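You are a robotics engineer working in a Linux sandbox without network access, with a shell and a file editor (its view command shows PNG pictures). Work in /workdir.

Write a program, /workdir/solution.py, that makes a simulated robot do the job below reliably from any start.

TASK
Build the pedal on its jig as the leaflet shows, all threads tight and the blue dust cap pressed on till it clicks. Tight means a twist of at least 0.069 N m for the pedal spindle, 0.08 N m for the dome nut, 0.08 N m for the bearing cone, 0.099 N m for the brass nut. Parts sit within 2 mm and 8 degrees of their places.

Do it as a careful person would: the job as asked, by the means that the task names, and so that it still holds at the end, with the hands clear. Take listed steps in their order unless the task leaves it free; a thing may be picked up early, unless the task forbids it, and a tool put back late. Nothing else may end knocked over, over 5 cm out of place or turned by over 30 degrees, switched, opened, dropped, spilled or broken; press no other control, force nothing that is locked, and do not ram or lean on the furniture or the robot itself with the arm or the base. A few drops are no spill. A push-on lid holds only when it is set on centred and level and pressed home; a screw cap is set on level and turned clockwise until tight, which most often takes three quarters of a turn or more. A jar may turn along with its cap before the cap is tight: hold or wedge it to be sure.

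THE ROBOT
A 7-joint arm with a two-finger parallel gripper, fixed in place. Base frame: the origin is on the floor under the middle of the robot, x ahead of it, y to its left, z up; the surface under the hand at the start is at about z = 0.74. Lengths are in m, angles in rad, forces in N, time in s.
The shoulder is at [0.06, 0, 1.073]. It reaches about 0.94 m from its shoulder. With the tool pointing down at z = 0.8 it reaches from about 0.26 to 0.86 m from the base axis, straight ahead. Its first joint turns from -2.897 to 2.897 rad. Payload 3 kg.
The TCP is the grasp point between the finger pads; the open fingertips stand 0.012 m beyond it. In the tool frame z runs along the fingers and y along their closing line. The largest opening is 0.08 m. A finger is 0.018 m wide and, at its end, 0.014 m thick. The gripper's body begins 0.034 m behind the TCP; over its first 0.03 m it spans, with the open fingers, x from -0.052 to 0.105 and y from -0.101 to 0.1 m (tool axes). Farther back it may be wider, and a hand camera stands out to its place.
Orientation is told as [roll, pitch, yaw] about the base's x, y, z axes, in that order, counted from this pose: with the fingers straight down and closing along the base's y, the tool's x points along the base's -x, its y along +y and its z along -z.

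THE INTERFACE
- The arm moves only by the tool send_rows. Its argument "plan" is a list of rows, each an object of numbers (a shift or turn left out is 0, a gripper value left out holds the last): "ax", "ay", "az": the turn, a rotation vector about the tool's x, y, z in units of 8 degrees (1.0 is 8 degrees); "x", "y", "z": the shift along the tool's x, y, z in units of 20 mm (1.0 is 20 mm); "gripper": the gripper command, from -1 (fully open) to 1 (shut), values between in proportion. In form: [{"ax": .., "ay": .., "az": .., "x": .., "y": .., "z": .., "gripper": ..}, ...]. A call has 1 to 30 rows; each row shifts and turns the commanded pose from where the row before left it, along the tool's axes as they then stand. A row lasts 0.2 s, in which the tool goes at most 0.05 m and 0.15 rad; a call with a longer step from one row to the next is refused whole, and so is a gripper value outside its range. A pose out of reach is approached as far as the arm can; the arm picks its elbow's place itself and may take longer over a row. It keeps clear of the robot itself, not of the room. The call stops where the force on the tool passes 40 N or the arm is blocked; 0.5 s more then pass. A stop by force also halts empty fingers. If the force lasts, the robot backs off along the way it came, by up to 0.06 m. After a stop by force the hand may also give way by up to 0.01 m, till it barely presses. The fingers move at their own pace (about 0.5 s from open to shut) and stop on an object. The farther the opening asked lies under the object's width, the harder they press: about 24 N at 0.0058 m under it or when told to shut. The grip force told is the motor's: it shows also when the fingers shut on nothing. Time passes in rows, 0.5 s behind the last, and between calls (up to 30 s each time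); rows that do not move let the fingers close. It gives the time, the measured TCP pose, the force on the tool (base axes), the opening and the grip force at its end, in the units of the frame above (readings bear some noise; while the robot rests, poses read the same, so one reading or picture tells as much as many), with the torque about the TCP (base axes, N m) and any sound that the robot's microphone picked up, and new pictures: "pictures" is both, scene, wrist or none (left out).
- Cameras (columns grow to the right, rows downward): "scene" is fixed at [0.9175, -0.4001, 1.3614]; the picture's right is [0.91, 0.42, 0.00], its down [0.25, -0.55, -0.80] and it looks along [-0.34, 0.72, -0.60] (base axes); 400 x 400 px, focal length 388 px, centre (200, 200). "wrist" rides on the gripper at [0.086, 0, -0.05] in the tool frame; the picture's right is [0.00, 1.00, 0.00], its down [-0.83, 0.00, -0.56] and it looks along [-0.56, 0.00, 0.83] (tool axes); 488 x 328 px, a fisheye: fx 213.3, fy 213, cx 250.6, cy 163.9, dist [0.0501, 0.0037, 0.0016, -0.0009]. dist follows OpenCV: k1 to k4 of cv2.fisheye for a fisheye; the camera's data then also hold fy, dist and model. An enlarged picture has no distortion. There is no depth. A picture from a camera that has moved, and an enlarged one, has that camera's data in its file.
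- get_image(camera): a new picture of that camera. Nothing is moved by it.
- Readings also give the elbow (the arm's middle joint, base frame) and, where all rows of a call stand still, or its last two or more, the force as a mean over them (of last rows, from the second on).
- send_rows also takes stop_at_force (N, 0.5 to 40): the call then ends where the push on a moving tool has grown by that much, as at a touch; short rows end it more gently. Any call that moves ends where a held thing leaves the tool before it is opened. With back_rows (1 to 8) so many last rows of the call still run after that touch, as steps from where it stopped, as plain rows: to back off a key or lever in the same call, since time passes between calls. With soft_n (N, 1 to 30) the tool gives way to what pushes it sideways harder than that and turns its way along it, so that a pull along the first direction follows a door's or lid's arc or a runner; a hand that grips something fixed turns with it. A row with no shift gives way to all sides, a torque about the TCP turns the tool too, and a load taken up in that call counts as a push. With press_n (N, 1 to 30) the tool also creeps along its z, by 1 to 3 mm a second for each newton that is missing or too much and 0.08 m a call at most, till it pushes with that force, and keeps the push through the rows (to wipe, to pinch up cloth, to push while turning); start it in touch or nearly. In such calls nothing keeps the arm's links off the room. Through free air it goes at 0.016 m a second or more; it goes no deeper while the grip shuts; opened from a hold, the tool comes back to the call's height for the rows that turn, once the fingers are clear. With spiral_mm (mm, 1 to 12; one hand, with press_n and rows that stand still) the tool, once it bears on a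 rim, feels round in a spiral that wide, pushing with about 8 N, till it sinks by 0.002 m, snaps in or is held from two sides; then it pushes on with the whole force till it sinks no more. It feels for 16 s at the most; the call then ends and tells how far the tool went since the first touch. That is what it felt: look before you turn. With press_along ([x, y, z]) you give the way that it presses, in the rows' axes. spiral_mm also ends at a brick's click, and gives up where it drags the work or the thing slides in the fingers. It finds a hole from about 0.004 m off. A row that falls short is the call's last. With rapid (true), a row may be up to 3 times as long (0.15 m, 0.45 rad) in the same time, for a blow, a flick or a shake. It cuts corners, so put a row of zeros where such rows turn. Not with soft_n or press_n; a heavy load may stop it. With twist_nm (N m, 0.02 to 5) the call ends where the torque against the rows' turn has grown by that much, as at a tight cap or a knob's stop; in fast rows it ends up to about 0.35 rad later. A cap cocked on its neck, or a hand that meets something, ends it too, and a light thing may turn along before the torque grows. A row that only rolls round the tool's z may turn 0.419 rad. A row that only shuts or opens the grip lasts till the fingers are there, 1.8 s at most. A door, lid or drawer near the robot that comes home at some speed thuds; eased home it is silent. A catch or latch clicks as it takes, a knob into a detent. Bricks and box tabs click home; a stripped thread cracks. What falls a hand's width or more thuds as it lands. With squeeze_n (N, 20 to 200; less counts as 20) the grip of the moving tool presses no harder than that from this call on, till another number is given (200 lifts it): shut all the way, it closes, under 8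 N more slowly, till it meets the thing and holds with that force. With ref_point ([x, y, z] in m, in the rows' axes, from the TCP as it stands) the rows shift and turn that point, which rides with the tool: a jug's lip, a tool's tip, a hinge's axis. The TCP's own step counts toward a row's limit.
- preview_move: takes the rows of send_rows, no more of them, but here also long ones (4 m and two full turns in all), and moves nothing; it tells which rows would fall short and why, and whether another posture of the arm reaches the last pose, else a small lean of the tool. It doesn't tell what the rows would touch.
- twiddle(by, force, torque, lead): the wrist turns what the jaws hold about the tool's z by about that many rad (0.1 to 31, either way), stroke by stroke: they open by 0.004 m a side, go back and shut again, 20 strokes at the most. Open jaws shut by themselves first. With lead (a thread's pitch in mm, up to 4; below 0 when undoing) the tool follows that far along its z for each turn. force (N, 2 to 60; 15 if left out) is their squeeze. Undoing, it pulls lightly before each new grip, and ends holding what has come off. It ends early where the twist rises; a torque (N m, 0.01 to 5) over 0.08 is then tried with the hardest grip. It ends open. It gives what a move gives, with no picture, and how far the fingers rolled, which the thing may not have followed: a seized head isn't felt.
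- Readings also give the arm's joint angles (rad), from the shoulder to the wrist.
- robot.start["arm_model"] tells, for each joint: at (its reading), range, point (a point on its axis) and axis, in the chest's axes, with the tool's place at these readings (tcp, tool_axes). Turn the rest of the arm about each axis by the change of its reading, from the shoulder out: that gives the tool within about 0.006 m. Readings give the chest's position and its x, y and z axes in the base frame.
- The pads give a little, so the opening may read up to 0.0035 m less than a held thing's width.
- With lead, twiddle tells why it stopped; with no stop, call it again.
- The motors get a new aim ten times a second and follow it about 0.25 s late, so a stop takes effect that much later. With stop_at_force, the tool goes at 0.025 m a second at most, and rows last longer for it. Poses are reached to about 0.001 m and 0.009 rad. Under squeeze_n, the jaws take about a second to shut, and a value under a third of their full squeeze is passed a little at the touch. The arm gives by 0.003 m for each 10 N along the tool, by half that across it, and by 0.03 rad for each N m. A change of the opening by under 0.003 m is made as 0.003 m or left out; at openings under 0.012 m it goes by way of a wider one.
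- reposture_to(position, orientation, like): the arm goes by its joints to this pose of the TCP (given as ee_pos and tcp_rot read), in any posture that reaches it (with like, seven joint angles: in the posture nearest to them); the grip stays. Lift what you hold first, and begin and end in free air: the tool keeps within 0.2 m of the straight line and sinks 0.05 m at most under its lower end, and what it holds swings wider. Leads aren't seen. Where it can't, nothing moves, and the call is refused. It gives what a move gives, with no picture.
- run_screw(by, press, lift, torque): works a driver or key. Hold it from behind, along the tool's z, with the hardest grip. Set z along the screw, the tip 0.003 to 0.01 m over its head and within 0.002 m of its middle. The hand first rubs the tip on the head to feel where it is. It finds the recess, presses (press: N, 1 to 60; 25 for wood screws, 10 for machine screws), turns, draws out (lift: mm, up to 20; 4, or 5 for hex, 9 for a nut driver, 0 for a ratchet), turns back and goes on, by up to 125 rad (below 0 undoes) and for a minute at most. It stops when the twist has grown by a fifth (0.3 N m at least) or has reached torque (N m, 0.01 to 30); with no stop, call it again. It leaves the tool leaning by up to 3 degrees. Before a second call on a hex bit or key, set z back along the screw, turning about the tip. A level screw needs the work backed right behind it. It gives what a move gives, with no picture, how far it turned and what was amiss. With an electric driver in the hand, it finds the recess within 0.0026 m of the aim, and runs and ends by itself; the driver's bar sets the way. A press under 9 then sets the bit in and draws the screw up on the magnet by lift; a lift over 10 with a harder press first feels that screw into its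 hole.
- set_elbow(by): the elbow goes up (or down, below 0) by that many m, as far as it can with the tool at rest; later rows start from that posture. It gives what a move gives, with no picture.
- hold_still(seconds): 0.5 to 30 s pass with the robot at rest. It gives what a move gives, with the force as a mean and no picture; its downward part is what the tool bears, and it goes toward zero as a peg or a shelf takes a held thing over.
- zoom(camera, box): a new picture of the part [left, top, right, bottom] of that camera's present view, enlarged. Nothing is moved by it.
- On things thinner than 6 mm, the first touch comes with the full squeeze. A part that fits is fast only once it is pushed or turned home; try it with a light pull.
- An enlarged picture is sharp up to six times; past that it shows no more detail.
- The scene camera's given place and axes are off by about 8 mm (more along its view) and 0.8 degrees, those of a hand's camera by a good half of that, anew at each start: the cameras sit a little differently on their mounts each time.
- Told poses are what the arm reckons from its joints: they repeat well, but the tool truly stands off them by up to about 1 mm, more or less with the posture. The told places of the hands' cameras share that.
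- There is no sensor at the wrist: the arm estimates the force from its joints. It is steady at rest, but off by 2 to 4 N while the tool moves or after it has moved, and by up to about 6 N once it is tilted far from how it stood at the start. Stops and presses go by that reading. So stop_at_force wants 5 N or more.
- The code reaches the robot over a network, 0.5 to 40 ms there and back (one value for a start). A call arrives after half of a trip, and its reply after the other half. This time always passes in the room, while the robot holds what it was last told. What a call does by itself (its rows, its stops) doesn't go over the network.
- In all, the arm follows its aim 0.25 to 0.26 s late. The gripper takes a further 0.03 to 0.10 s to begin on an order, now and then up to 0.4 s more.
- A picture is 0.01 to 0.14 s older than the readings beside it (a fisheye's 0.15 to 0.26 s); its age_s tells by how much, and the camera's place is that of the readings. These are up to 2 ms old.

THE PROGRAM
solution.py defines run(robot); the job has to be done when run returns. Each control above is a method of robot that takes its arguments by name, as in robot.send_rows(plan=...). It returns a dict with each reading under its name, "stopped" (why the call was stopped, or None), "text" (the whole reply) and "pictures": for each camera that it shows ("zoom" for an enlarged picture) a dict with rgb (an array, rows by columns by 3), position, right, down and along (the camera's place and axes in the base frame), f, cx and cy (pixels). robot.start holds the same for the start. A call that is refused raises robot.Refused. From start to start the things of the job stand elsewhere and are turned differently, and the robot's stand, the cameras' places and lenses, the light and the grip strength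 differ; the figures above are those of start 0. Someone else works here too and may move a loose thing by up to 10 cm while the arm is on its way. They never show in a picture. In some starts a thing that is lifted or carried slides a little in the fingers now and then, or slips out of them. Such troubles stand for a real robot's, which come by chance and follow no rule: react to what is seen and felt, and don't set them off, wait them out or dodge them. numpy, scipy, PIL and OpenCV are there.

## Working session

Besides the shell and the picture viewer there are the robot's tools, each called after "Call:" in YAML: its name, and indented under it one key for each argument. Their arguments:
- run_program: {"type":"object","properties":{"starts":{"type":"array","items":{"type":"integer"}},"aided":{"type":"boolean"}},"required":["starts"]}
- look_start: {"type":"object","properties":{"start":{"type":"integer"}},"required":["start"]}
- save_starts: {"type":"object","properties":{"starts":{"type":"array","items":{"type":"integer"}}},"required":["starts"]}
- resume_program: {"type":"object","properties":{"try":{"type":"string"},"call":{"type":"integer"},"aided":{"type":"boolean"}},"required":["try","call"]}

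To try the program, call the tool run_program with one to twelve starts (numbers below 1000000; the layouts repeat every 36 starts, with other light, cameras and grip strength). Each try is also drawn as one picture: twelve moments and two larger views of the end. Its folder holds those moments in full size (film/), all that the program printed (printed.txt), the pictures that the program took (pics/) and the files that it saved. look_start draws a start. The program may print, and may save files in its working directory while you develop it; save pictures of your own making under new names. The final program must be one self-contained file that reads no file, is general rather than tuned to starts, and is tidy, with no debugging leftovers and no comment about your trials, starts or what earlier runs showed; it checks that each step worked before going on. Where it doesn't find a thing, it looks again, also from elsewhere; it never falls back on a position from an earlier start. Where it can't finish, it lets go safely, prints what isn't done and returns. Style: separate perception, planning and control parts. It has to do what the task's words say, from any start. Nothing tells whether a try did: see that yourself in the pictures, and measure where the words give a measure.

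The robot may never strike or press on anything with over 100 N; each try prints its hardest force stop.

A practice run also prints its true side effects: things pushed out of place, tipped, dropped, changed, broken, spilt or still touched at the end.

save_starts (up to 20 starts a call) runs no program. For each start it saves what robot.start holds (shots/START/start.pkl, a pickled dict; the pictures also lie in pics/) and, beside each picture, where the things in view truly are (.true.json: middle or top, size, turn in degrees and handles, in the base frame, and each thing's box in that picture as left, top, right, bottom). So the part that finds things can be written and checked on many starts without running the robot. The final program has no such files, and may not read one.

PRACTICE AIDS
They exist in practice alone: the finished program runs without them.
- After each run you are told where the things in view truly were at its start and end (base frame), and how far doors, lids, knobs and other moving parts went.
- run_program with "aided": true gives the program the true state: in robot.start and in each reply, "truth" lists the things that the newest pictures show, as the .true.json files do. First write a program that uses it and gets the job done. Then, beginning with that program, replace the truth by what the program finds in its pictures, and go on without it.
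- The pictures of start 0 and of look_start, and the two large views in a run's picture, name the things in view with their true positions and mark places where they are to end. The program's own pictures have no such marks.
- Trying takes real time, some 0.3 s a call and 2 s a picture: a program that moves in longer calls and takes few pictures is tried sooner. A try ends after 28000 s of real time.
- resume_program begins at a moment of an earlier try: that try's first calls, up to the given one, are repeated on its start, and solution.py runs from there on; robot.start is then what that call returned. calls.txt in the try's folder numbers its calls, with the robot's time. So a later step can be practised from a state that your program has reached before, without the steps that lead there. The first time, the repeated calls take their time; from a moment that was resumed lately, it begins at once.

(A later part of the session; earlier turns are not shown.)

```bash
cd /workdir; wc -l src/*.py; cat dev/mk.sh; cat dev/lg.sh; cat src/16_steps.py
```

```text
   110 src/00_geometry.py
   167 src/10_shape.py
   150 src/12_models.py
    95 src/14_kinds.py
    62 src/16_steps.py
   134 src/20_world.py
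   175 src/30_view.py
   240 src/32_fit.py
   148 src/34_search.py
   166 src/36_bench.py
   103 src/38_close.py
   105 src/40_kin.py
    90 src/42_space.py
   417 src/44_grasp.py
   137 src/60_arm.py
    95 src/62_hand.py
   194 src/64_scout.py
   297 src/66_build.py
  2885 total
#!/bin/bash
# usage: mk.sh 'python line' -> dev solution.py (src + tracing)
cd /workdir
( cat src/*.py; echo; echo "import os,pickle,time,json"; echo "np.set_printoptions(precision=3,suppress=True,linewidth=200)"; sed -n '4,6p' dev/x.py; echo 'N=[0]; T0=time.time(); cv2.setNumThreads(1)'; cat dev/trace.py; echo "$1" ) > solution.py
python3 -m py_compile solution.py && python3 -m pyflakes solution.py 2>/dev/null | head
#!/bin/bash
# lg.sh run from-pattern n
f=/workdir/runs/$1/log.txt; n=$(grep -n -m1 -- "$2" $f | cut -d: -f1); tail -n +${n:-1} $f | head -${3:-30} | cut -c1-${4:-150}


@dataclass(frozen=True)
class Thread:
    """How a part is screwed on. Heights are in mm."""

    pitch: float
    torque: float       # well above the least that counts as tight (N m)
    bites: float        # height of its foot above the bench where the thread begins to hold it up
    grip: float         # height of the TCP above its foot while it is turned
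    lowest: float = 0   # height above the bench under which the turning fingers would meet other parts

    def level(self, foot):
        """The TCP's height for turning the part with its foot at that height."""
        return max(foot + self.grip, self.lowest)


@dataclass(frozen=True)
class Step:
    """A step of the leaflet. Heights are those of the part's foot above the bench, in mm."""

    part: str
    mate: int           # the step whose part it goes onto; None for the jig
    x: float            # its place along the mate's x axis
    turn: float         # degrees between its x axis and the mate's
    entry: float        # where it meets the mate
    release: float      # from where down it may be let go
    seat: float
    thread: Thread = None
    snaps: bool = False
    deepest: float = None   # for a part that would tip the pedal if it were pushed in farther
    swivel: float = 0       # degrees by which its mate can turn on its own seat
    lean: float = 0         # of the hand, in degrees, so that it passes the spindle
    better: 'Step' = None   # another way to do the step, taken where there is room for it

    @property
    def rocks(self):
        """Whether the mate belongs to the pedal's body, which has play on the spindle."""
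        return self.mate not in (None, 0)


DOME_THREAD = Thread(1.0, 0.13, 145.5, 13.5, 156.5)
STEPS = (
    Step('spindle', None, 0, 0, 46.3, 43, 34.4, Thread(1.2, 0.12, 41.2, 100)),
    Step('seal', 0, 0, 0, 163.3, 135, 55.7, better=Step('seal', 0, 0, 0, 163.3, 58, 55.7, lean=60)),
    Step('cage', 0, 0, 0, 163.3, 135, 61.1),
    Step('rod plate', 0, 0, 0, 159, 64, 60.3),
    Step('barrel', 0, 0, 0, 163.3, 110, 67.4),
    Step('block', 3, 30, 0, 146.1, 108, 67.2),
    Step('block', 3, -30, 180, 146.1, 108, 67.2),
    Step('reflector', 5, 13.35, 0, 137, 130, 77, deepest=128, swivel=8),
    Step('reflector', 6, 13.35, 0, 137, 130, 77, deepest=128, swivel=8),
    Step('cup plate', 3, 0, 0, 163.3, 141.5, 137),
    Step('dome nut', 9, 30, 0, 146.1, 147.2, 139.3, DOME_THREAD),
    Step('dome nut', 9, -30, 0, 146.1, 147.2, 139.3, DOME_THREAD),
    Step('cage', 0, 0, 0, 163.3, 153, 140),
    Step('cone', 0, 0, 0, 163.3, 157, 142.6, Thread(1.0, 0.13, 149.5, 18.5)),
    Step('washer', 0, 0, 0, 163.3, 160, 154.5),
    Step('brass nut', 0, 0, 0, 163.3, 163.8, 156.4, Thread(1.0, 0.16, 162.4, 14.5)),
    Step('cap', 0, 0, 0, 163.3, 147, 139.5, snaps=True),
)
SWEEP = 110 * DEG   # of one stroke on a thread, centred where the jaws close across the pedal
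```

```bash
cd /workdir; cat src/66_build.py
```

```text
# Shifts (mm, ahead of the camera and to its left) with which a part is tried on its mate.
TRIES = ((0, 0), (0, 0), (1, 0), (-1, 0), (0, 1), (0, -1), (2, 0), (-2, 0))
SEATED = 1.5    # mm above its seat up to which a part counts as home
PROBE = 3.5     # mm by which a part that could tip the pedal is put in before another look


class Builder:
    """Works through the steps of the leaflet."""

    def __init__(self, robot):
        self.refused = robot.Refused
        self.world, self.arm = World(), Arm(robot)
        self.planner = Planner(self.world, self.arm.kinematics)
        self.hand = Hand(self.arm, self.planner)
        self.scout = Scout(robot, self.hand)

    def build(self):
        self.persist(self.scout.first_survey, 2)
        self.persist(self.prepare, 8)
        for step in STEPS:
            self.persist(functools.partial(self.perform, step), 8)

    def persist(self, task, attempts):
        """Tries a task until it goes through, freeing the hand after each failure."""
        for attempt in range(attempts):
            try:
                if attempt:
                    self.free_hand()
                return task()
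            except (Trouble, self.refused):
                if attempt == attempts - 1:
                    raise

    def free_hand(self):
        """Puts down what the hand carries, or lets go of what it was turning."""
        if self.hand.part:
            self.set_down()
        else:
            self.arm.grip(min(self.arm.opening + 4 * MM, 0.08))

    def prepare(self):
        """Moves the parts that would be hard to take, or in the way, once the pedal grows."""
        self.scout.account()
        for _ in range(3):
            if not [part for part in self.planner.awkward() if self.clear_away(part)]:
                return

    def find(self, part):
        """Near views of a part, after a new survey if its place is unknown."""
        if part.pose is None:
            self.scout.survey()
        if part.pose is None:
            raise Trouble(f'the {part.name} was not found')
        return self.scout.look_at(part)

    def clear_away(self, part):
        """Brings a part to a roomy spot and turns it as upright as can be; gives whether it could be moved."""
        moves = 0
        for _ in range(6):
            views = self.find(part)
            if moves and part.uprightness(part.pose) > 0.9:
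                break
            plan = self.planner.transfer(part)
            if plan is None:
                other = self.planner.obstacle(part)
                if not (self.clear_away(other) if other else self.sweep(part)):
                    break
            elif moves and part.uprightness(plan.place.tool @ plan.grip.hold) < part.uprightness(part.pose) + 0.3:
                break
            else:
                self.take(part, plan, views)
                self.set_down(plan.place)
                moves += 1
        return moves > 0

    def take(self, part, plan, views):
        stop, part.pose = plan.pick, plan.pose
        eye = (stop.tool.shifted(stop.rise * Z) @ CAMERA_MOUNT).p
        if all(unit(eye - part.centre) @ unit(view.pose.p - part.centre) > 0.9 for view in views):
            views = views + [self.scout.visit(part.pose(part.shape.core[:20]), eye)]
        self.hand.hover(stop, stop.opening)
        self.scout.confirm(part, views)
        self.hand.take(part, plan.grip, stop.tool.p[2] + stop.rise)

    def set_down(self, stop=None):
        """Leaves the held part at the stop; failing that, on its peg or on a bare spot."""
        hand, part = self.hand, self.hand.part
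        for attempt in range(6):
            stop = stop or self.planner.refuge(part, hand.grip, hand.peg if attempt < 4 else None)
            if stop is None:
                break
            goal, top = stop.tool @ hand.grip.hold, stop.tool.p[2] + stop.rise
            hand.hover(stop)
            if not self.scout.review_hold() and (hand.bring(goal, stop.rise, 8) or attempt == 5):
                hand.release(stop.opening)
                part.pose = self.world.settled(part, part.pose) or part.pose
                return hand.rise(max(top, part.pose(part.shape.hull)[:, 2].max() + 0.022))
            hand.rise(top)
            stop = None
        raise Trouble(f'there is no place to put the {part.name} down')

    def sweep(self, part):
        """Pushes a small part out of a corner with a reflector, and puts that back; gives whether there was a way."""
        arm, hand = self.arm, self.hand
        paddle = next((p for p in self.world.loose() if p.name == 'reflector' and self.world.on_peg(p)), None)
        if paddle is None or part.shape.radius > 0.016 or self.planner.transfer(part, self.world.loose()):
            return False
        views = self.find(paddle)
        plan = self.planner.sweep(part, paddle)
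        if plan is None:
            return False
        self.take(paddle, plan, views)
        stop = plan.place
        hand.hover(stop)
        self.planner.failures.append(stop.tool)
        if not self.scout.review_hold() and hand.bring(stop.tool @ plan.grip.hold, stop.rise, 7):
            push, start = stop.onward[-1].p - stop.tool.p, arm.pose.p
            hand.check(arm.shift(push, 4 * MM, stop_at_force=7), may_touch=True)
            part.pose = part.pose.shifted(arm.pose.p - start - BLADE_GAP * unit(push))
            part.pose = self.world.settled(part, part.pose) or part.pose
            hand.check(arm.shift(-BLADE_GAP * unit(push)))
        hand.rise(stop.tool.p[2] + stop.rise)
        self.set_down()
        return True

    def perform(self, step):
        world, part = self.world, self.world.part_for(step)
        if part.pose is None:
            self.scout.inspect(part, step, step.seat)
        self.scout.account()
        if not world.in_line(part, step, step.release + 1 if step.thread or step.snaps else step.seat + SEATED):
            self.place(part, *self.fetch(part, step))
        if step.thread:
            self.screw(part, step)
        if step.snaps:
            self.press(part, step)
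        if not world.in_line(part, step, step.seat + SEATED):
            raise Trouble(f'the {part.name} is not in its seat')
        world.built.append(part)

    def fetch(self, part, step):
        """Takes a part in a grip that suits its step. Gives the way of doing the step and the plan for it."""
        planner = self.planner
        for limit in (EASY, EASY, HARD):
            views = self.find(part)
            plan = step.better and planner.fitting(part, step.better)
            way, plan = (step.better, plan) if plan else (step, planner.fitting(part, step, limit))
            other = None if plan else planner.obstacle(part, step)
            if plan is None and other is None and self.world.on_peg(part):
                plan = planner.fitting(part, step)
            if plan is None and not self.clear_away(other or part):
                plan = planner.fitting(part, step)
            if plan:
                self.take(part, plan, views)
                return way, plan
        raise Trouble(f'there is no way to take the {part.name}')

    def place(self, part, step, plan):
        """Puts the held part onto its mate, gives it the first turn if it has a thread, and lets go."""
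        arm, hand, world, thread = self.arm, self.hand, self.world, step.thread
        stop = self.insert(part, step, plan.place, plan.grip)
        stopped = None
        if thread:
            axis, start, sinking = (arm.aim @ hand.grip.hold).p, arm.aim, -thread.pitch / 3 * MM * Z
            turns = [start.turned(-s * SWEEP * Z, axis).shifted(s * sinking) for s in steps(SWEEP, 0.13)]
            stopped = arm.run(turns[1:], squeeze_n=20)
        hand.release(stop.opening)
        expected = thread.bites - thread.pitch / 3 if thread else world.height(part.pose) if step.snaps else step.seat
        part.pose = world.seat(step, expected)
        hand.rise(stop.tool.p[2] + min(stop.rise, 0.04))
        self.scout.inspect(part, step, expected)
        if stopped or not world.in_line(part, step, step.release + 1):
            raise Trouble(f'the {part.name} did not go on')

    def insert(self, part, step, stop, grip):
        """Lines the held part up over its mate and lowers it as far as the stop; gives the stop that it used."""
        hand, world = self.hand, self.world
        depth, tries = world.seat(step, step.entry).inv() @ stop.tool @ grip.hold, list(TRIES)
        for _ in range(len(TRIES) + 4):
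            hand.hover(stop)
            slid, shown, entry = self.scout.review_entry(step)
            world.move_mate(step, entry)
            if slid:
                stop = self.planner.install(self.planner.space(), part, hand.grip, step)
                if stop is None:
                    break
                depth = world.seat(step, step.entry).inv() @ stop.tool @ hand.grip.hold
                continue
            yaw, (ahead, left) = facing(self.arm.pose), tries.pop(0)
            shift = (ahead * along(yaw) + left * along(yaw + math.pi / 2)) * (0.6 if step.deepest else 1) * MM
            if self.slide_on(step, (entry @ depth).shifted(shift), shown):
                return stop
            hand.rise(stop.tool.p[2] + stop.rise)
            if not tries:
                break
        raise Trouble(f'the {part.name} does not go onto its place')

    def slide_on(self, step, target, shown):
        """Takes the held part from just over its mate straight down to the target; gives whether it went on."""
        arm, hand, world, hold = self.arm, self.hand, self.world, self.hand.grip.hold
        tool, sunk = target @ hold.inv(), (step.entry - world.height(target)) * MM
        hand.check(arm.align(tool.shifted((sunk + 3 * MM) * Z), hold.p, fine=bool(step.deepest)))
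        if step.lean and hand.lower(tool.p[2] + 8 * MM, 13) < 2 * MM:
            foot = world.jig.pose.p - target.p
            hand.check(arm.align(tool.shifted([*foot[:2], 8 * MM]), hold.p))
        if step.deepest and (hand.lower(tool.p[2] + sunk - PROBE * MM, 8) > 1.2 * MM or self.tipped(step, shown)):
            return False
        if step.thread:
            hand.lower(tool.p[2] - 2.5 * MM, 7, 2 * MM)
        else:
            hand.lower(tool.p[2] + (0 if step.lean else 0.5) * MM, 13, 2.5 * MM)
        return world.height(arm.pose @ hold) < step.release + 1

    def tipped(self, step, shown):
        """Whether the held part has pushed its mate over instead of going in."""
        _, still_shown, entry = self.scout.review_entry(step, entered=True)
        return still_shown < 0.7 * shown or entry.gap(self.world.seat(step, step.entry))[0] > 2.5 * MM

    def screw(self, part, step):
        """Runs a part down its thread in quick strokes, and tightens it with strokes that feel the twist."""
        arm, hand, world, thread = self.arm, self.hand, self.world, step.thread
        stop = self.planner.screwing(self.planner.space([part]), step)
        if stop is None:
            raise Trouble(f'there is no room to turn the {part.name}')
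        height, advance = world.height(part.pose), thread.pitch / 3

        def start():
            return stop.tool.shifted((thread.level(height) - thread.level(step.seat)) * MM * Z)

        above = Pose(part.pose(part.shape.high[2] * Z) + (TIPS + 6 * MM) * Z, stop.tool.R)
        hand.travel(above, stop.joints, stop.opening)
        hand.check(arm.align(above, TIPS * Z))
        stop.tool = Pose([*arm.aim.p[:2], stop.tool.p[2]], stop.tool.R)
        if hand.lower(start().p[2], 10) > 2.5 * MM:
            raise Trouble(f'the fingers do not pass the {part.name}')
        while (strokes := min(9, int((height - step.seat - 0.9) / advance))) > 0:
            before = height
            for _ in range(strokes):
                hand.stroke((thread.level(height) - thread.level(height - advance)) * MM, stop.opening)
                height -= advance
            view = self.scout.picture(part.pose(part.shape.hull), 0.012)
            score, part.pose = self.scout.locate(part, step, [view], height)
            if score < LIKELY or strokes > 3 and world.height(part.pose) > (before + height) / 2 + 0.3:
                hand.rise(above.p[2])
                self.scout.inspect(part, step, height)
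                if part.pose and world.height(part.pose) > thread.bites:
                    self.place(part, *self.fetch(part, step))
                raise Trouble(f'the {part.name} does not run down its thread')
            height = min(world.height(part.pose), before - advance)
            hand.check(arm.move(start()))
        for _ in range(14):
            if arm.twiddle(by=SWEEP, lead=thread.pitch, torque=thread.torque, force=15):
                hand.rise(above.p[2])
                return self.scout.inspect(part, step, step.seat)
            height = max(height - advance, step.seat)
            hand.check(arm.move(start(), turn=0.14, openings=[(0, stop.opening)]))
        hand.rise(above.p[2])
        raise Trouble(f'the {part.name} does not get tight')

    def press(self, part, step):
        """Presses a part home with the shut fingertips."""
        arm, hand = self.arm, self.hand
        stop = self.planner.pressing(self.planner.space([part]), step)
        if stop is None:
            raise Trouble(f'there is no room to press the {part.name}')
        hand.hover(stop, 0)
        hand.check(arm.align(stop.tool.shifted(stop.rise * Z), TIPS * Z))
        for force in (28, 36):
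            if not self.snapped():
                hand.lower(stop.tool.p[2] - 0.014, force, 1.5 * MM)
                hand.rise(stop.tool.p[2] + stop.rise)
        self.scout.inspect(part, step, step.seat)
        if not self.snapped():
            raise Trouble(f'the {part.name} did not click')

    def snapped(self):
        return any('snap' in sound or 'click' in sound for sound in self.arm.sounds)

    def withdraw(self):
        """Ends with the hand empty, open and well above the bench."""
        try:
            self.free_hand()
        finally:
            self.hand.rise(max(self.arm.pose.p[2], self.world.level + 0.26))


def run(robot):
    builder = Builder(robot)
    for task in (builder.build, builder.withdraw):
        try:
            task()
        except (Trouble, robot.Refused) as trouble:
            print(f'Stopped: {trouble}.')
    left = [step.part for step in STEPS[len(builder.world.built):]]
    print(f'Not done: {", ".join(left)}.' if left else 'The pedal is built.')
```

```bash
cd /workdir; cat src/60_arm.py src/62_hand.py src/64_scout.py
```

```text
# ----------------------------------------------------------------------------------------------
# Control
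# ----------------------------------------------------------------------------------------------

class Trouble(Exception):
    """A step did not go as planned."""


class Arm:
    """Moves the tool to poses of the calibrated frame and keeps the latest readings."""

    def __init__(self, robot):
        self.robot = robot
        self.kinematics = Kinematics(robot.start)
        self.calibration = Calibration(self.kinematics)
        self.sounds = []
        self._read(robot.start)
        self._aim = self._told

    def _read(self, reply):
        self.joints = np.array(reply['joint angles'], float)
        self.opening, self.squeeze = reply['opening'], reply['gripper_force']
        self.sounds += [line for line in reply.get('text', '').splitlines() if line.startswith('heard')]
        self._told = Pose(reply['ee_pos'], Rotation.from_euler('xyz', reply['tcp_rot']).as_matrix() @ DOWN)
        self._error = self.calibration.arm(self.joints)
        self.pose = self._error @ self._told
        self._settled = False
        return reply

    def sighted(self, tool):
        """Takes the tool's pose from the camera's, which is read more finely."""
        self.pose = tool

    @property
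    def aim(self):
        return self._error @ self._aim

    def settle(self):
        if not self._settled:
            self.wait(0.5)

    def wait(self, seconds):
        self._read(self.robot.hold_still(seconds=seconds))
        self._settled = True

    def _rows(self, poses):
        rows, last = [], self._aim
        for pose in poses:
            pose = self._error.inv() @ pose
            step = last.inv() @ pose
            values = np.r_[step.p / 0.02, rotvec(step.R) / (8 * DEG)]
            rows.append({k: float(v) for k, v in zip(('x', 'y', 'z', 'ax', 'ay', 'az'), values)})
            last = pose
        return rows, last

    def run(self, poses, openings=(), **options):
        """Passes through the poses; gives the reason if the robot stopped on the way.

        `openings` holds pairs of a pose's number and the opening that the jaws get there.
        """
        for first in range(0, len(poses), 30):
            rows, last = self._rows(poses[first:first + 30])
            for number, opening in openings:
                if 0 <= number - first < 30:
                    rows[number - first]['gripper'] = float(np.clip(1 - opening / 0.04, -1, 1))
            before = self._aim
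            reply = self._read(self.robot.send_rows(plan=rows, **options))
            stopped, self._aim = reply['stopped'], last
            if stopped and "row's line" in stopped:
                way = unit(last.p - before.p)
                self._aim = Pose(last.p + way * ((self._told.p - last.p) @ way), last.R)
            elif stopped:
                self._aim = self._told
            slack = 1 if np.linalg.norm(reply['contact_force']) < 6 else 4
            if np.dot(self._aim.gap(self._told), (1 / (3 * MM), 1 / (2 * DEG))) > slack:
                self._aim = self._told
            if stopped:
                return stopped
        return None

    def move(self, target, step=0.035, turn=0.13, **options):
        return self.run(between(self.aim, target, step, turn), **options)

    def shift(self, by, step=0.01, **options):
        return self.move(self.aim.shifted(by), step, **options)

    def grip(self, opening, **options):
        self.run([self.aim], [(0, opening)], **options)
        self._settled = True

    def align(self, target, point, fine=False):
        """Moves to the target and corrects the aim until a point of the tool is plumb with its place there.

        The arm moves in whole millimetres; `fine` lets a slight tilt take a point under the TCP the last of the way.
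        """
        stopped = self.move(target, 0.01)
        for _ in range(6 if fine else 2):
            self.settle()
            point_now = self.pose(point)
            error, lever = (target(point) - point_now) * [1, 1, 0], self.pose.p[2] - point_now[2]
            tilting = fine and lever > 0.025 and np.linalg.norm(error) < 0.9 * MM
            if stopped or np.linalg.norm(error) < (0.3 if tilting else 0.6) * MM:
                break
            stopped = self.move(self.aim.turned(np.cross(error, Z) / lever)) if tilting else self.shift(error)
        return stopped

    def reposture(self, goal):
        """Turns the joints evenly to a posture, in stages short enough to keep the tool near its course."""
        start = self.joints
        for share in steps(np.abs(goal - start)[:6].max(), 1.3)[1:]:
            joints = start + share * (goal - start)
            told = self.kinematics.chain(joints)[2]
            angles = Rotation.from_matrix(told.R @ DOWN).as_euler('xyz')
            try:
                reply = self._read(self.robot.reposture_to(position=told.p.tolist(), orientation=angles.tolist(),
                                                           like=joints.tolist()))
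            except self.robot.Refused:
                return self._retrace(goal)
            self._aim = self._told if reply['stopped'] else told
            if reply['stopped']:
                return reply['stopped']
        return None

    def _retrace(self, goal):
        """Leads the tool along the way that it would take if the joints turned evenly to a posture."""
        change, path = goal - self.joints, [self.aim]
        for share in steps(np.abs(change).max(), 0.1)[1:]:
            path += between(path[-1], self.kinematics.chain(self.joints + share * change)[2], 0.035, 0.13)
        return self.run(path[1:])

    def twiddle(self, **options):
        """Gives whether the twist reached the torque asked for."""
        reply = self._read(self.robot.twiddle(**options))
        self._aim = self._told
        return 'rose to the torque' in reply['text']



class Hand:
    """Travels over the bench, takes parts and lets them go."""

    def __init__(self, arm, planner):
        self.arm, self.planner, self.world = arm, planner, planner.world
        self.part = self.grip = None    # what it holds, and how
        self.peg = None                 # the pose in which that stood on its peg, if it did

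    def holds(self, part, width):
        """Whether the jaws are closed on a part of about that width. A soft one may hardly press back."""
        pressing = self.arm.squeeze > 1 or part.kind.soft
        return pressing and max(width - 5.5 * MM, MM) < self.arm.opening < width + 2.2 * MM

    def check(self, stopped=None, may_touch=False):
        """Raises Trouble if the part is gone from the jaws or a move was cut short."""
        if self.part and ('left the tool' in (stopped or '') or not self.holds(self.part, self.grip.width)):
            name, self.part = self.part.name, None
            raise Trouble(f'the {name} slipped out of the jaws')
        if stopped and not may_touch:
            raise Trouble(stopped)

    def travel(self, goal, joints, opening=None):
        """Goes to a pose over everything in the way. The jaws get their new opening at the top of that way."""
        arm, space = self.arm, self.planner.space()
        load = self.part and (self.part.shape, self.grip.hold)
        changes = opening is not None and abs(opening - arm.opening) > 2 * MM
        openings = np.linspace(arm.opening, opening, 3) if changes else [arm.opening]
        up, across, down = space.route(arm.aim, arm.joints, goal, joints, openings, load)
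        postures = arm.kinematics.follow(arm.joints, up + across + down)
        if not postures or np.abs(postures[-1] - joints).max() > 0.6 or not all(map(space.arm_fits, postures[::2])):
            swing = space.swing(arm.aim, arm.joints, goal, openings, load)
            if swing is None:
                raise Trouble('there is no way for the arm')
            self.check(arm.move(swing[0], 0.03))
            self.check(arm.reposture(swing[1]))
            up, across, down = [], [arm.aim], descent(arm.aim, goal)
        pause = (up + across or [arm.aim])[-1:] * (4 - len(across) if changes else 0)
        stopped = arm.run(up + across + pause + down, [(len(up), opening)] if changes else [])
        if stopped and 'force' in stopped:
            self.planner.failures.append(goal)
        self.check(stopped)
        if np.dot(arm.pose.gap(goal), (1 / (8 * MM), 1 / (5 * DEG))) > 1:
            raise Trouble('the arm fell short')

    def hover(self, stop, opening=None):
        self.travel(stop.tool.shifted(stop.rise * Z), stop.joints, opening)

    def lower(self, z, force, step=5 * MM):
        """Goes straight down until the TCP is at that height or meets that force; gives how far it is short."""
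        start, drop = self.arm.aim, self.arm.pose.p[2] - z
        near, end = (start.shifted(-depth * Z) for depth in (max(drop - 4 * MM, 0), drop))
        path = between(start, near, step, 1) + between(near, end, 1.5 * MM, 1)
        self.check(self.arm.run(path, stop_at_force=force), may_touch=True)
        return self.arm.pose.p[2] - z

    def rise(self, z):
        self.check(self.arm.shift((z - self.arm.pose.p[2]) * Z, 8 * MM))

    def take(self, part, grip, top):
        """From above a part, goes down, grips it and lifts it back to the height `top`."""
        arm, tool = self.arm, part.pose @ grip.hold.inv()
        self.check(arm.align(tool.shifted((top - tool.p[2]) * Z), grip.hold(grip.contact)))
        if self.lower(tool.p[2], 12) < 2.5 * MM:
            arm.settle()
            before, opening = arm.pose.inv() @ part.pose, arm.opening
            arm.grip(grip.width - 4 * MM if part.kind.soft else 0, squeeze_n=part.kind.squeeze)
            if self.holds(part, grip.width):
                R = turn_onto(before.R @ grip.hold.R[1], Y) @ before.R
                hold = Pose(before(grip.contact) * [1, 0, 1] - R @ grip.contact, R)
                self.peg = part.pose if self.world.on_peg(part, 4 * MM) else None
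                self.part, self.grip, part.pose = part, Grip(hold, grip.contact, grip.width), None
                return self.rise(top)
            arm.grip(opening)
        self.planner.failures.append(tool)
        self.rise(top)
        raise Trouble(f'the jaws missed the {part.name}')

    def bring(self, goal, height, force):
        """Lines the held part up at a height over a pose and lowers it there; gives whether it got there."""
        tool = goal @ self.grip.hold.inv()
        self.check(self.arm.align(tool.shifted(height * Z), self.grip.hold.p, self.part.kind.keyed))
        return self.lower(tool.p[2], force, 3 * MM) < 2.5 * MM

    def release(self, opening):
        part, self.part = self.part, None
        part.pose = self.arm.pose @ self.grip.hold
        self.arm.grip(opening)

    def stroke(self, drop, opening):
        """Grips what is between the jaws, turns it clockwise while sinking a little, lets go and turns back."""
        start, shares = self.arm.aim, np.arange(1, 6) / 5
        forth = [start @ Pose(share * drop * Z, rot(share * SWEEP * Z)) for share in shares]
        back = [start @ Pose(drop * Z, rot((1 - share) * SWEEP * Z)) for share in shares]
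        self.check(self.arm.run([start] + forth + forth[-1:] * 2 + back, [(0, 0), (7, opening)], squeeze_n=20))


# Places of the camera and middles of its pictures for an overview (jig's frame), a second choice after the first.
OVERVIEWS = ([((0.22, -0.18), 0.12, 0.62), ((-0.02, -0.18), -0.02, 0.76), ((-0.26, -0.18), -0.2, 0.62)],
             [((0.32, 0.03), 0.18, 0.62), ((0.05, 0.02), 0, 0.9), ((-0.32, 0.03), -0.3, 0.62)])
# Heading (from the jig's y axis), lean, distance and height of the camera for each calibration view.
JIG_VIEWS = ((0, 20, 0.19, 0.19), (55, 0, 0.1, 0.2), (105, 0, 0.1, 0.19), (0, 0, 0.09, 0.19), (-55, 0, 0.1, 0.2),
             (-105, 0, 0.1, 0.19))


class Scout:
    """Moves the camera about and keeps the picture of the world up to date."""

    def __init__(self, robot, hand):
        self.robot, self.hand = robot, hand
        self.arm, self.planner, self.world = hand.arm, hand.planner, hand.world
        self.eye = Eye(robot, self.arm)
        self.overviews = 0
        self.missing = []       # the parts that the last survey did not find

    def stand(self, eye, yaw, lean=0.0):
        """Takes the camera to a point or near it, if it can."""
        station = self.planner.station(self.planner.space(), eye, yaw, lean)
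        if station:
            self.hand.travel(*station, 0.08)
        return bool(station)

    def picture(self, points, margin=6 * MM):
        view = self.eye.close(points, margin)
        if view is None:
            raise Trouble('the camera cannot see the place')
        return view

    def sightings(self):
        """Places where the jig seems to be: in the scene picture, then in pictures from around the robot."""
        level = self.world.level
        yield spot_jig(View(self.robot.get_image(camera='scene')['pictures']['scene']), level)
        for bearing in np.array([40, 0, 80, -40, -80]) * DEG:
            if self.stand(0.45 * along(bearing) + (level + 0.42) * Z, bearing):
                yield spot_jig(self.eye.wide(), level)

    def find_jig(self):
        for fit, point in self.sightings():
            bearing = heading(point)
            if fit > 0.25 and self.stand(point - 0.15 * along(bearing) + 0.38 * Z, bearing):
                view = self.eye.panorama(upright(point, bearing), (0.28, 0.28))
                score, pose = search(JIG, [view], [Pose(point, R) for R in attitudes(JIG)], 0.045, level=True)
                if score > LIKELY:
                    self.world.jig.pose = pose
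                    return
        raise Trouble('the jig was not found')

    def overview(self, stations):
        """Pictures of the whole bench, each time from slightly different places."""
        jig, views, aside = self.world.jig.pose, [], min(self.overviews, 1) * 0.05 * along(2.4 * self.overviews)
        self.overviews += 1
        for place, middle, width in stations:
            if self.stand(jig([*place, 0.39]) + aside, jig.yaw + math.pi / 2):
                views.append(self.eye.panorama(jig @ Pose([middle, 0.06, 0]), (width, 0.62)))
        return views

    def calibrate(self):
        """Looks at the jig from several sides and at the fingers, and solves for the camera and the arm."""
        arm, jig, jig_views, finger_views = self.arm, self.world.jig, [], []
        for opening, sides in ((0.02, [0]), (0.05, [1, -1]), (0.08, [1, -1])):
            arm.grip(opening)
            finger_views += [self.picture(arm.pose(side * (opening / 2 + 0.006) * Y), 0.022) for side in sides]
        for extra in (0, 25):
            for turn, lean, distance, height in JIG_VIEWS:
                yaw = jig.pose.yaw + (90 + turn + extra) * DEG
                if self.stand(jig.pose.p - distance * along(yaw) + height * Z, yaw, lean * DEG):
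                    jig_views.append(self.picture(jig.pose(JIG.shape.hull), 12 * MM))
            jig.pose = arm.calibration.solve(jig.pose, jig_views, finger_views)
            if len(jig_views) > 3 and edge_support(JIG.shape, jig.pose, jig_views)[0] > 0.55:
                self.world.level = jig.pose.p[2]
                return
        raise Trouble('the camera could not be calibrated')

    def first_survey(self):
        """Finds the jig and what stands around it, calibrates, and then finds the parts."""
        world, views = self.world, []
        self.find_jig()
        for stations in OVERVIEWS:
            views += self.overview(stations)
            if find_fixtures(world, views):
                break
        else:
            raise Trouble('the boards and the leaflet were not found')
        for part in world.parts:
            part.pose = world.peg(part)
        self.calibrate()
        for view in views:
            self.arm.calibration.apply(view)
        self.survey(views)

    def survey(self, views=None):
        """Finds the boards and the loose parts anew, from a second side if any is missing."""
        world = self.world
        views = views or self.overview(OVERVIEWS[0])
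        for part in filter(world.on_peg, world.loose()):
            part.pose = None
        find_fixtures(world, views)
        find_parts(world, views, world.loose())
        missing = [part for part in world.loose() if part.pose is None]
        if missing:
            find_parts(world, views + self.overview(OVERVIEWS[1]), missing, FAINT)
        self.missing = [part for part in missing if part.pose is None]

    def account(self):
        """Surveys the bench if a part has gone astray since the last survey."""
        if any(part.pose is None and part not in self.missing for part in self.world.loose()):
            self.survey()

    def visit(self, points, other_eye=None):
        """A near picture of some points from a good side."""
        viewpoint = self.planner.viewpoint(self.planner.space(), points, self.arm.joints, other_eye)
        if viewpoint is None:
            raise Trouble('there is no place to look from')
        self.hand.travel(*viewpoint, 0.08)
        return self.picture(points, 12 * MM)

    def look_at(self, part):
        """Takes a part's pose anew from near views, and gives those."""
        views, hints, points = [], [], part.pose(part.shape.sample)
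        enough = SURE if self.world.letdowns(part, part.pose) else CLEAR
        while len(views) < 3:
            views.append(self.visit(points, views[-1].pose.p if views else None))
            score, pose, flat = examine(self.world, part, views, hints)
            hints.append(pose)
            if score > enough and (flat or len(views) > 1):
                part.pose = pose
                return views
        self.world.mirages.append((part.kind, part.centre))
        part.pose = None
        raise Trouble(f'the {part.name} is not where it was')

    def confirm(self, part, views):
        """From above a part, refines its pose with one more view."""
        view = self.picture(part.pose(part.shape.hull))
        for fit in (functools.partial(polish, pose=part.pose), examine):
            score, pose, _ = fit(self.world, part, views=views + [view])
            alone, count = likeness(part.kind, pose, [view], self.world.bodies([part]))
            if score > LIKELY and (count <= 30 or alone > 0.7 * LIKELY):
                break
        else:
            raise Trouble(f'the {part.name} has moved')
        part.pose, planned = part.kind.nearest_twin(pose, part.pose), part.pose
        if not alike(part.kind, pose, planned, 0.2):
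            raise Trouble(f'the {part.name} lies otherwise than it seemed')

    def review_hold(self, views=()):
        """Measures how the part sits in the jaws; gives whether that has changed much."""
        hand, shape, grip = self.hand, self.hand.part.shape, self.hand.grip
        self.arm.settle()
        view = self.picture((self.arm.pose @ grip.hold)(shape.hull), 6 * MM + 0.3 * shape.radius)
        hold = measure_hold(hand.part.kind, grip.hold, grip.contact, [view, *views], self.world.bodies())
        hand.grip = Grip(hold, hold.inv()(grip.hold(grip.contact)), grip.width)
        shift = np.linalg.norm(hold(grip.contact) - grip.hold(grip.contact))
        return shift > 1.5 * MM or hold.gap(grip.hold)[1] > 3 * DEG

    def review_entry(self, step, entered=False):
        """Looks at the mouth of a mate and, unless that hides its foot, at the held part.

        Gives whether the part has slid in the jaws, how well the mouth shows, and the step's entry pose.
        """
        hand, world, mate = self.hand, self.world, self.world.mate(step)
        self.arm.settle()
        mouth, corners = world.seat(step, step.entry).p, mate.pose(mate.shape.hull)
        rim = corners[corners[:, 2] > corners[:, 2].max() - 5 * MM] if step.rocks else []
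        view = self.picture([mouth - 0.012 * Z, mouth + 0.018 * Z, *rim], 0.012)
        slid = not entered and self.review_hold([view])
        others = world.bodies([mate]) + [(hand.part.shape, view.tool @ hand.grip.hold)]
        return slid, *measure_seat(world, step, [view], others)

    def locate(self, part, step, views, expected):
        """The likeness and pose of a part on the line of its seat, once that line has been checked."""
        world = self.world
        if step.x:
            others = world.bodies([world.mate(step), part]) + [(part.shape, world.seat(step, expected))]
            world.move_mate(step, measure_seat(world, step, views, others)[1])
        return find_in_line(world, part, step, views, expected)

    def inspect(self, part, step, expected):
        """Finds a part on the line of its seat, from two sides or, if in doubt, from three."""
        world = self.world
        heights = (step.seat, expected + 6 if part.pose else step.entry)
        points = np.vstack([world.seat(step, height)(part.shape.sample) for height in heights])
        views = [self.visit(points)]
        for _ in range(2):
            views.append(self.visit(points, views[-1].pose.p))
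            score, pose = self.locate(part, step, views, expected)
            if score > SURE and abs(world.height(pose) - expected) < 1.2:
                break
        part.pose = pose if score > LIKELY else None
```

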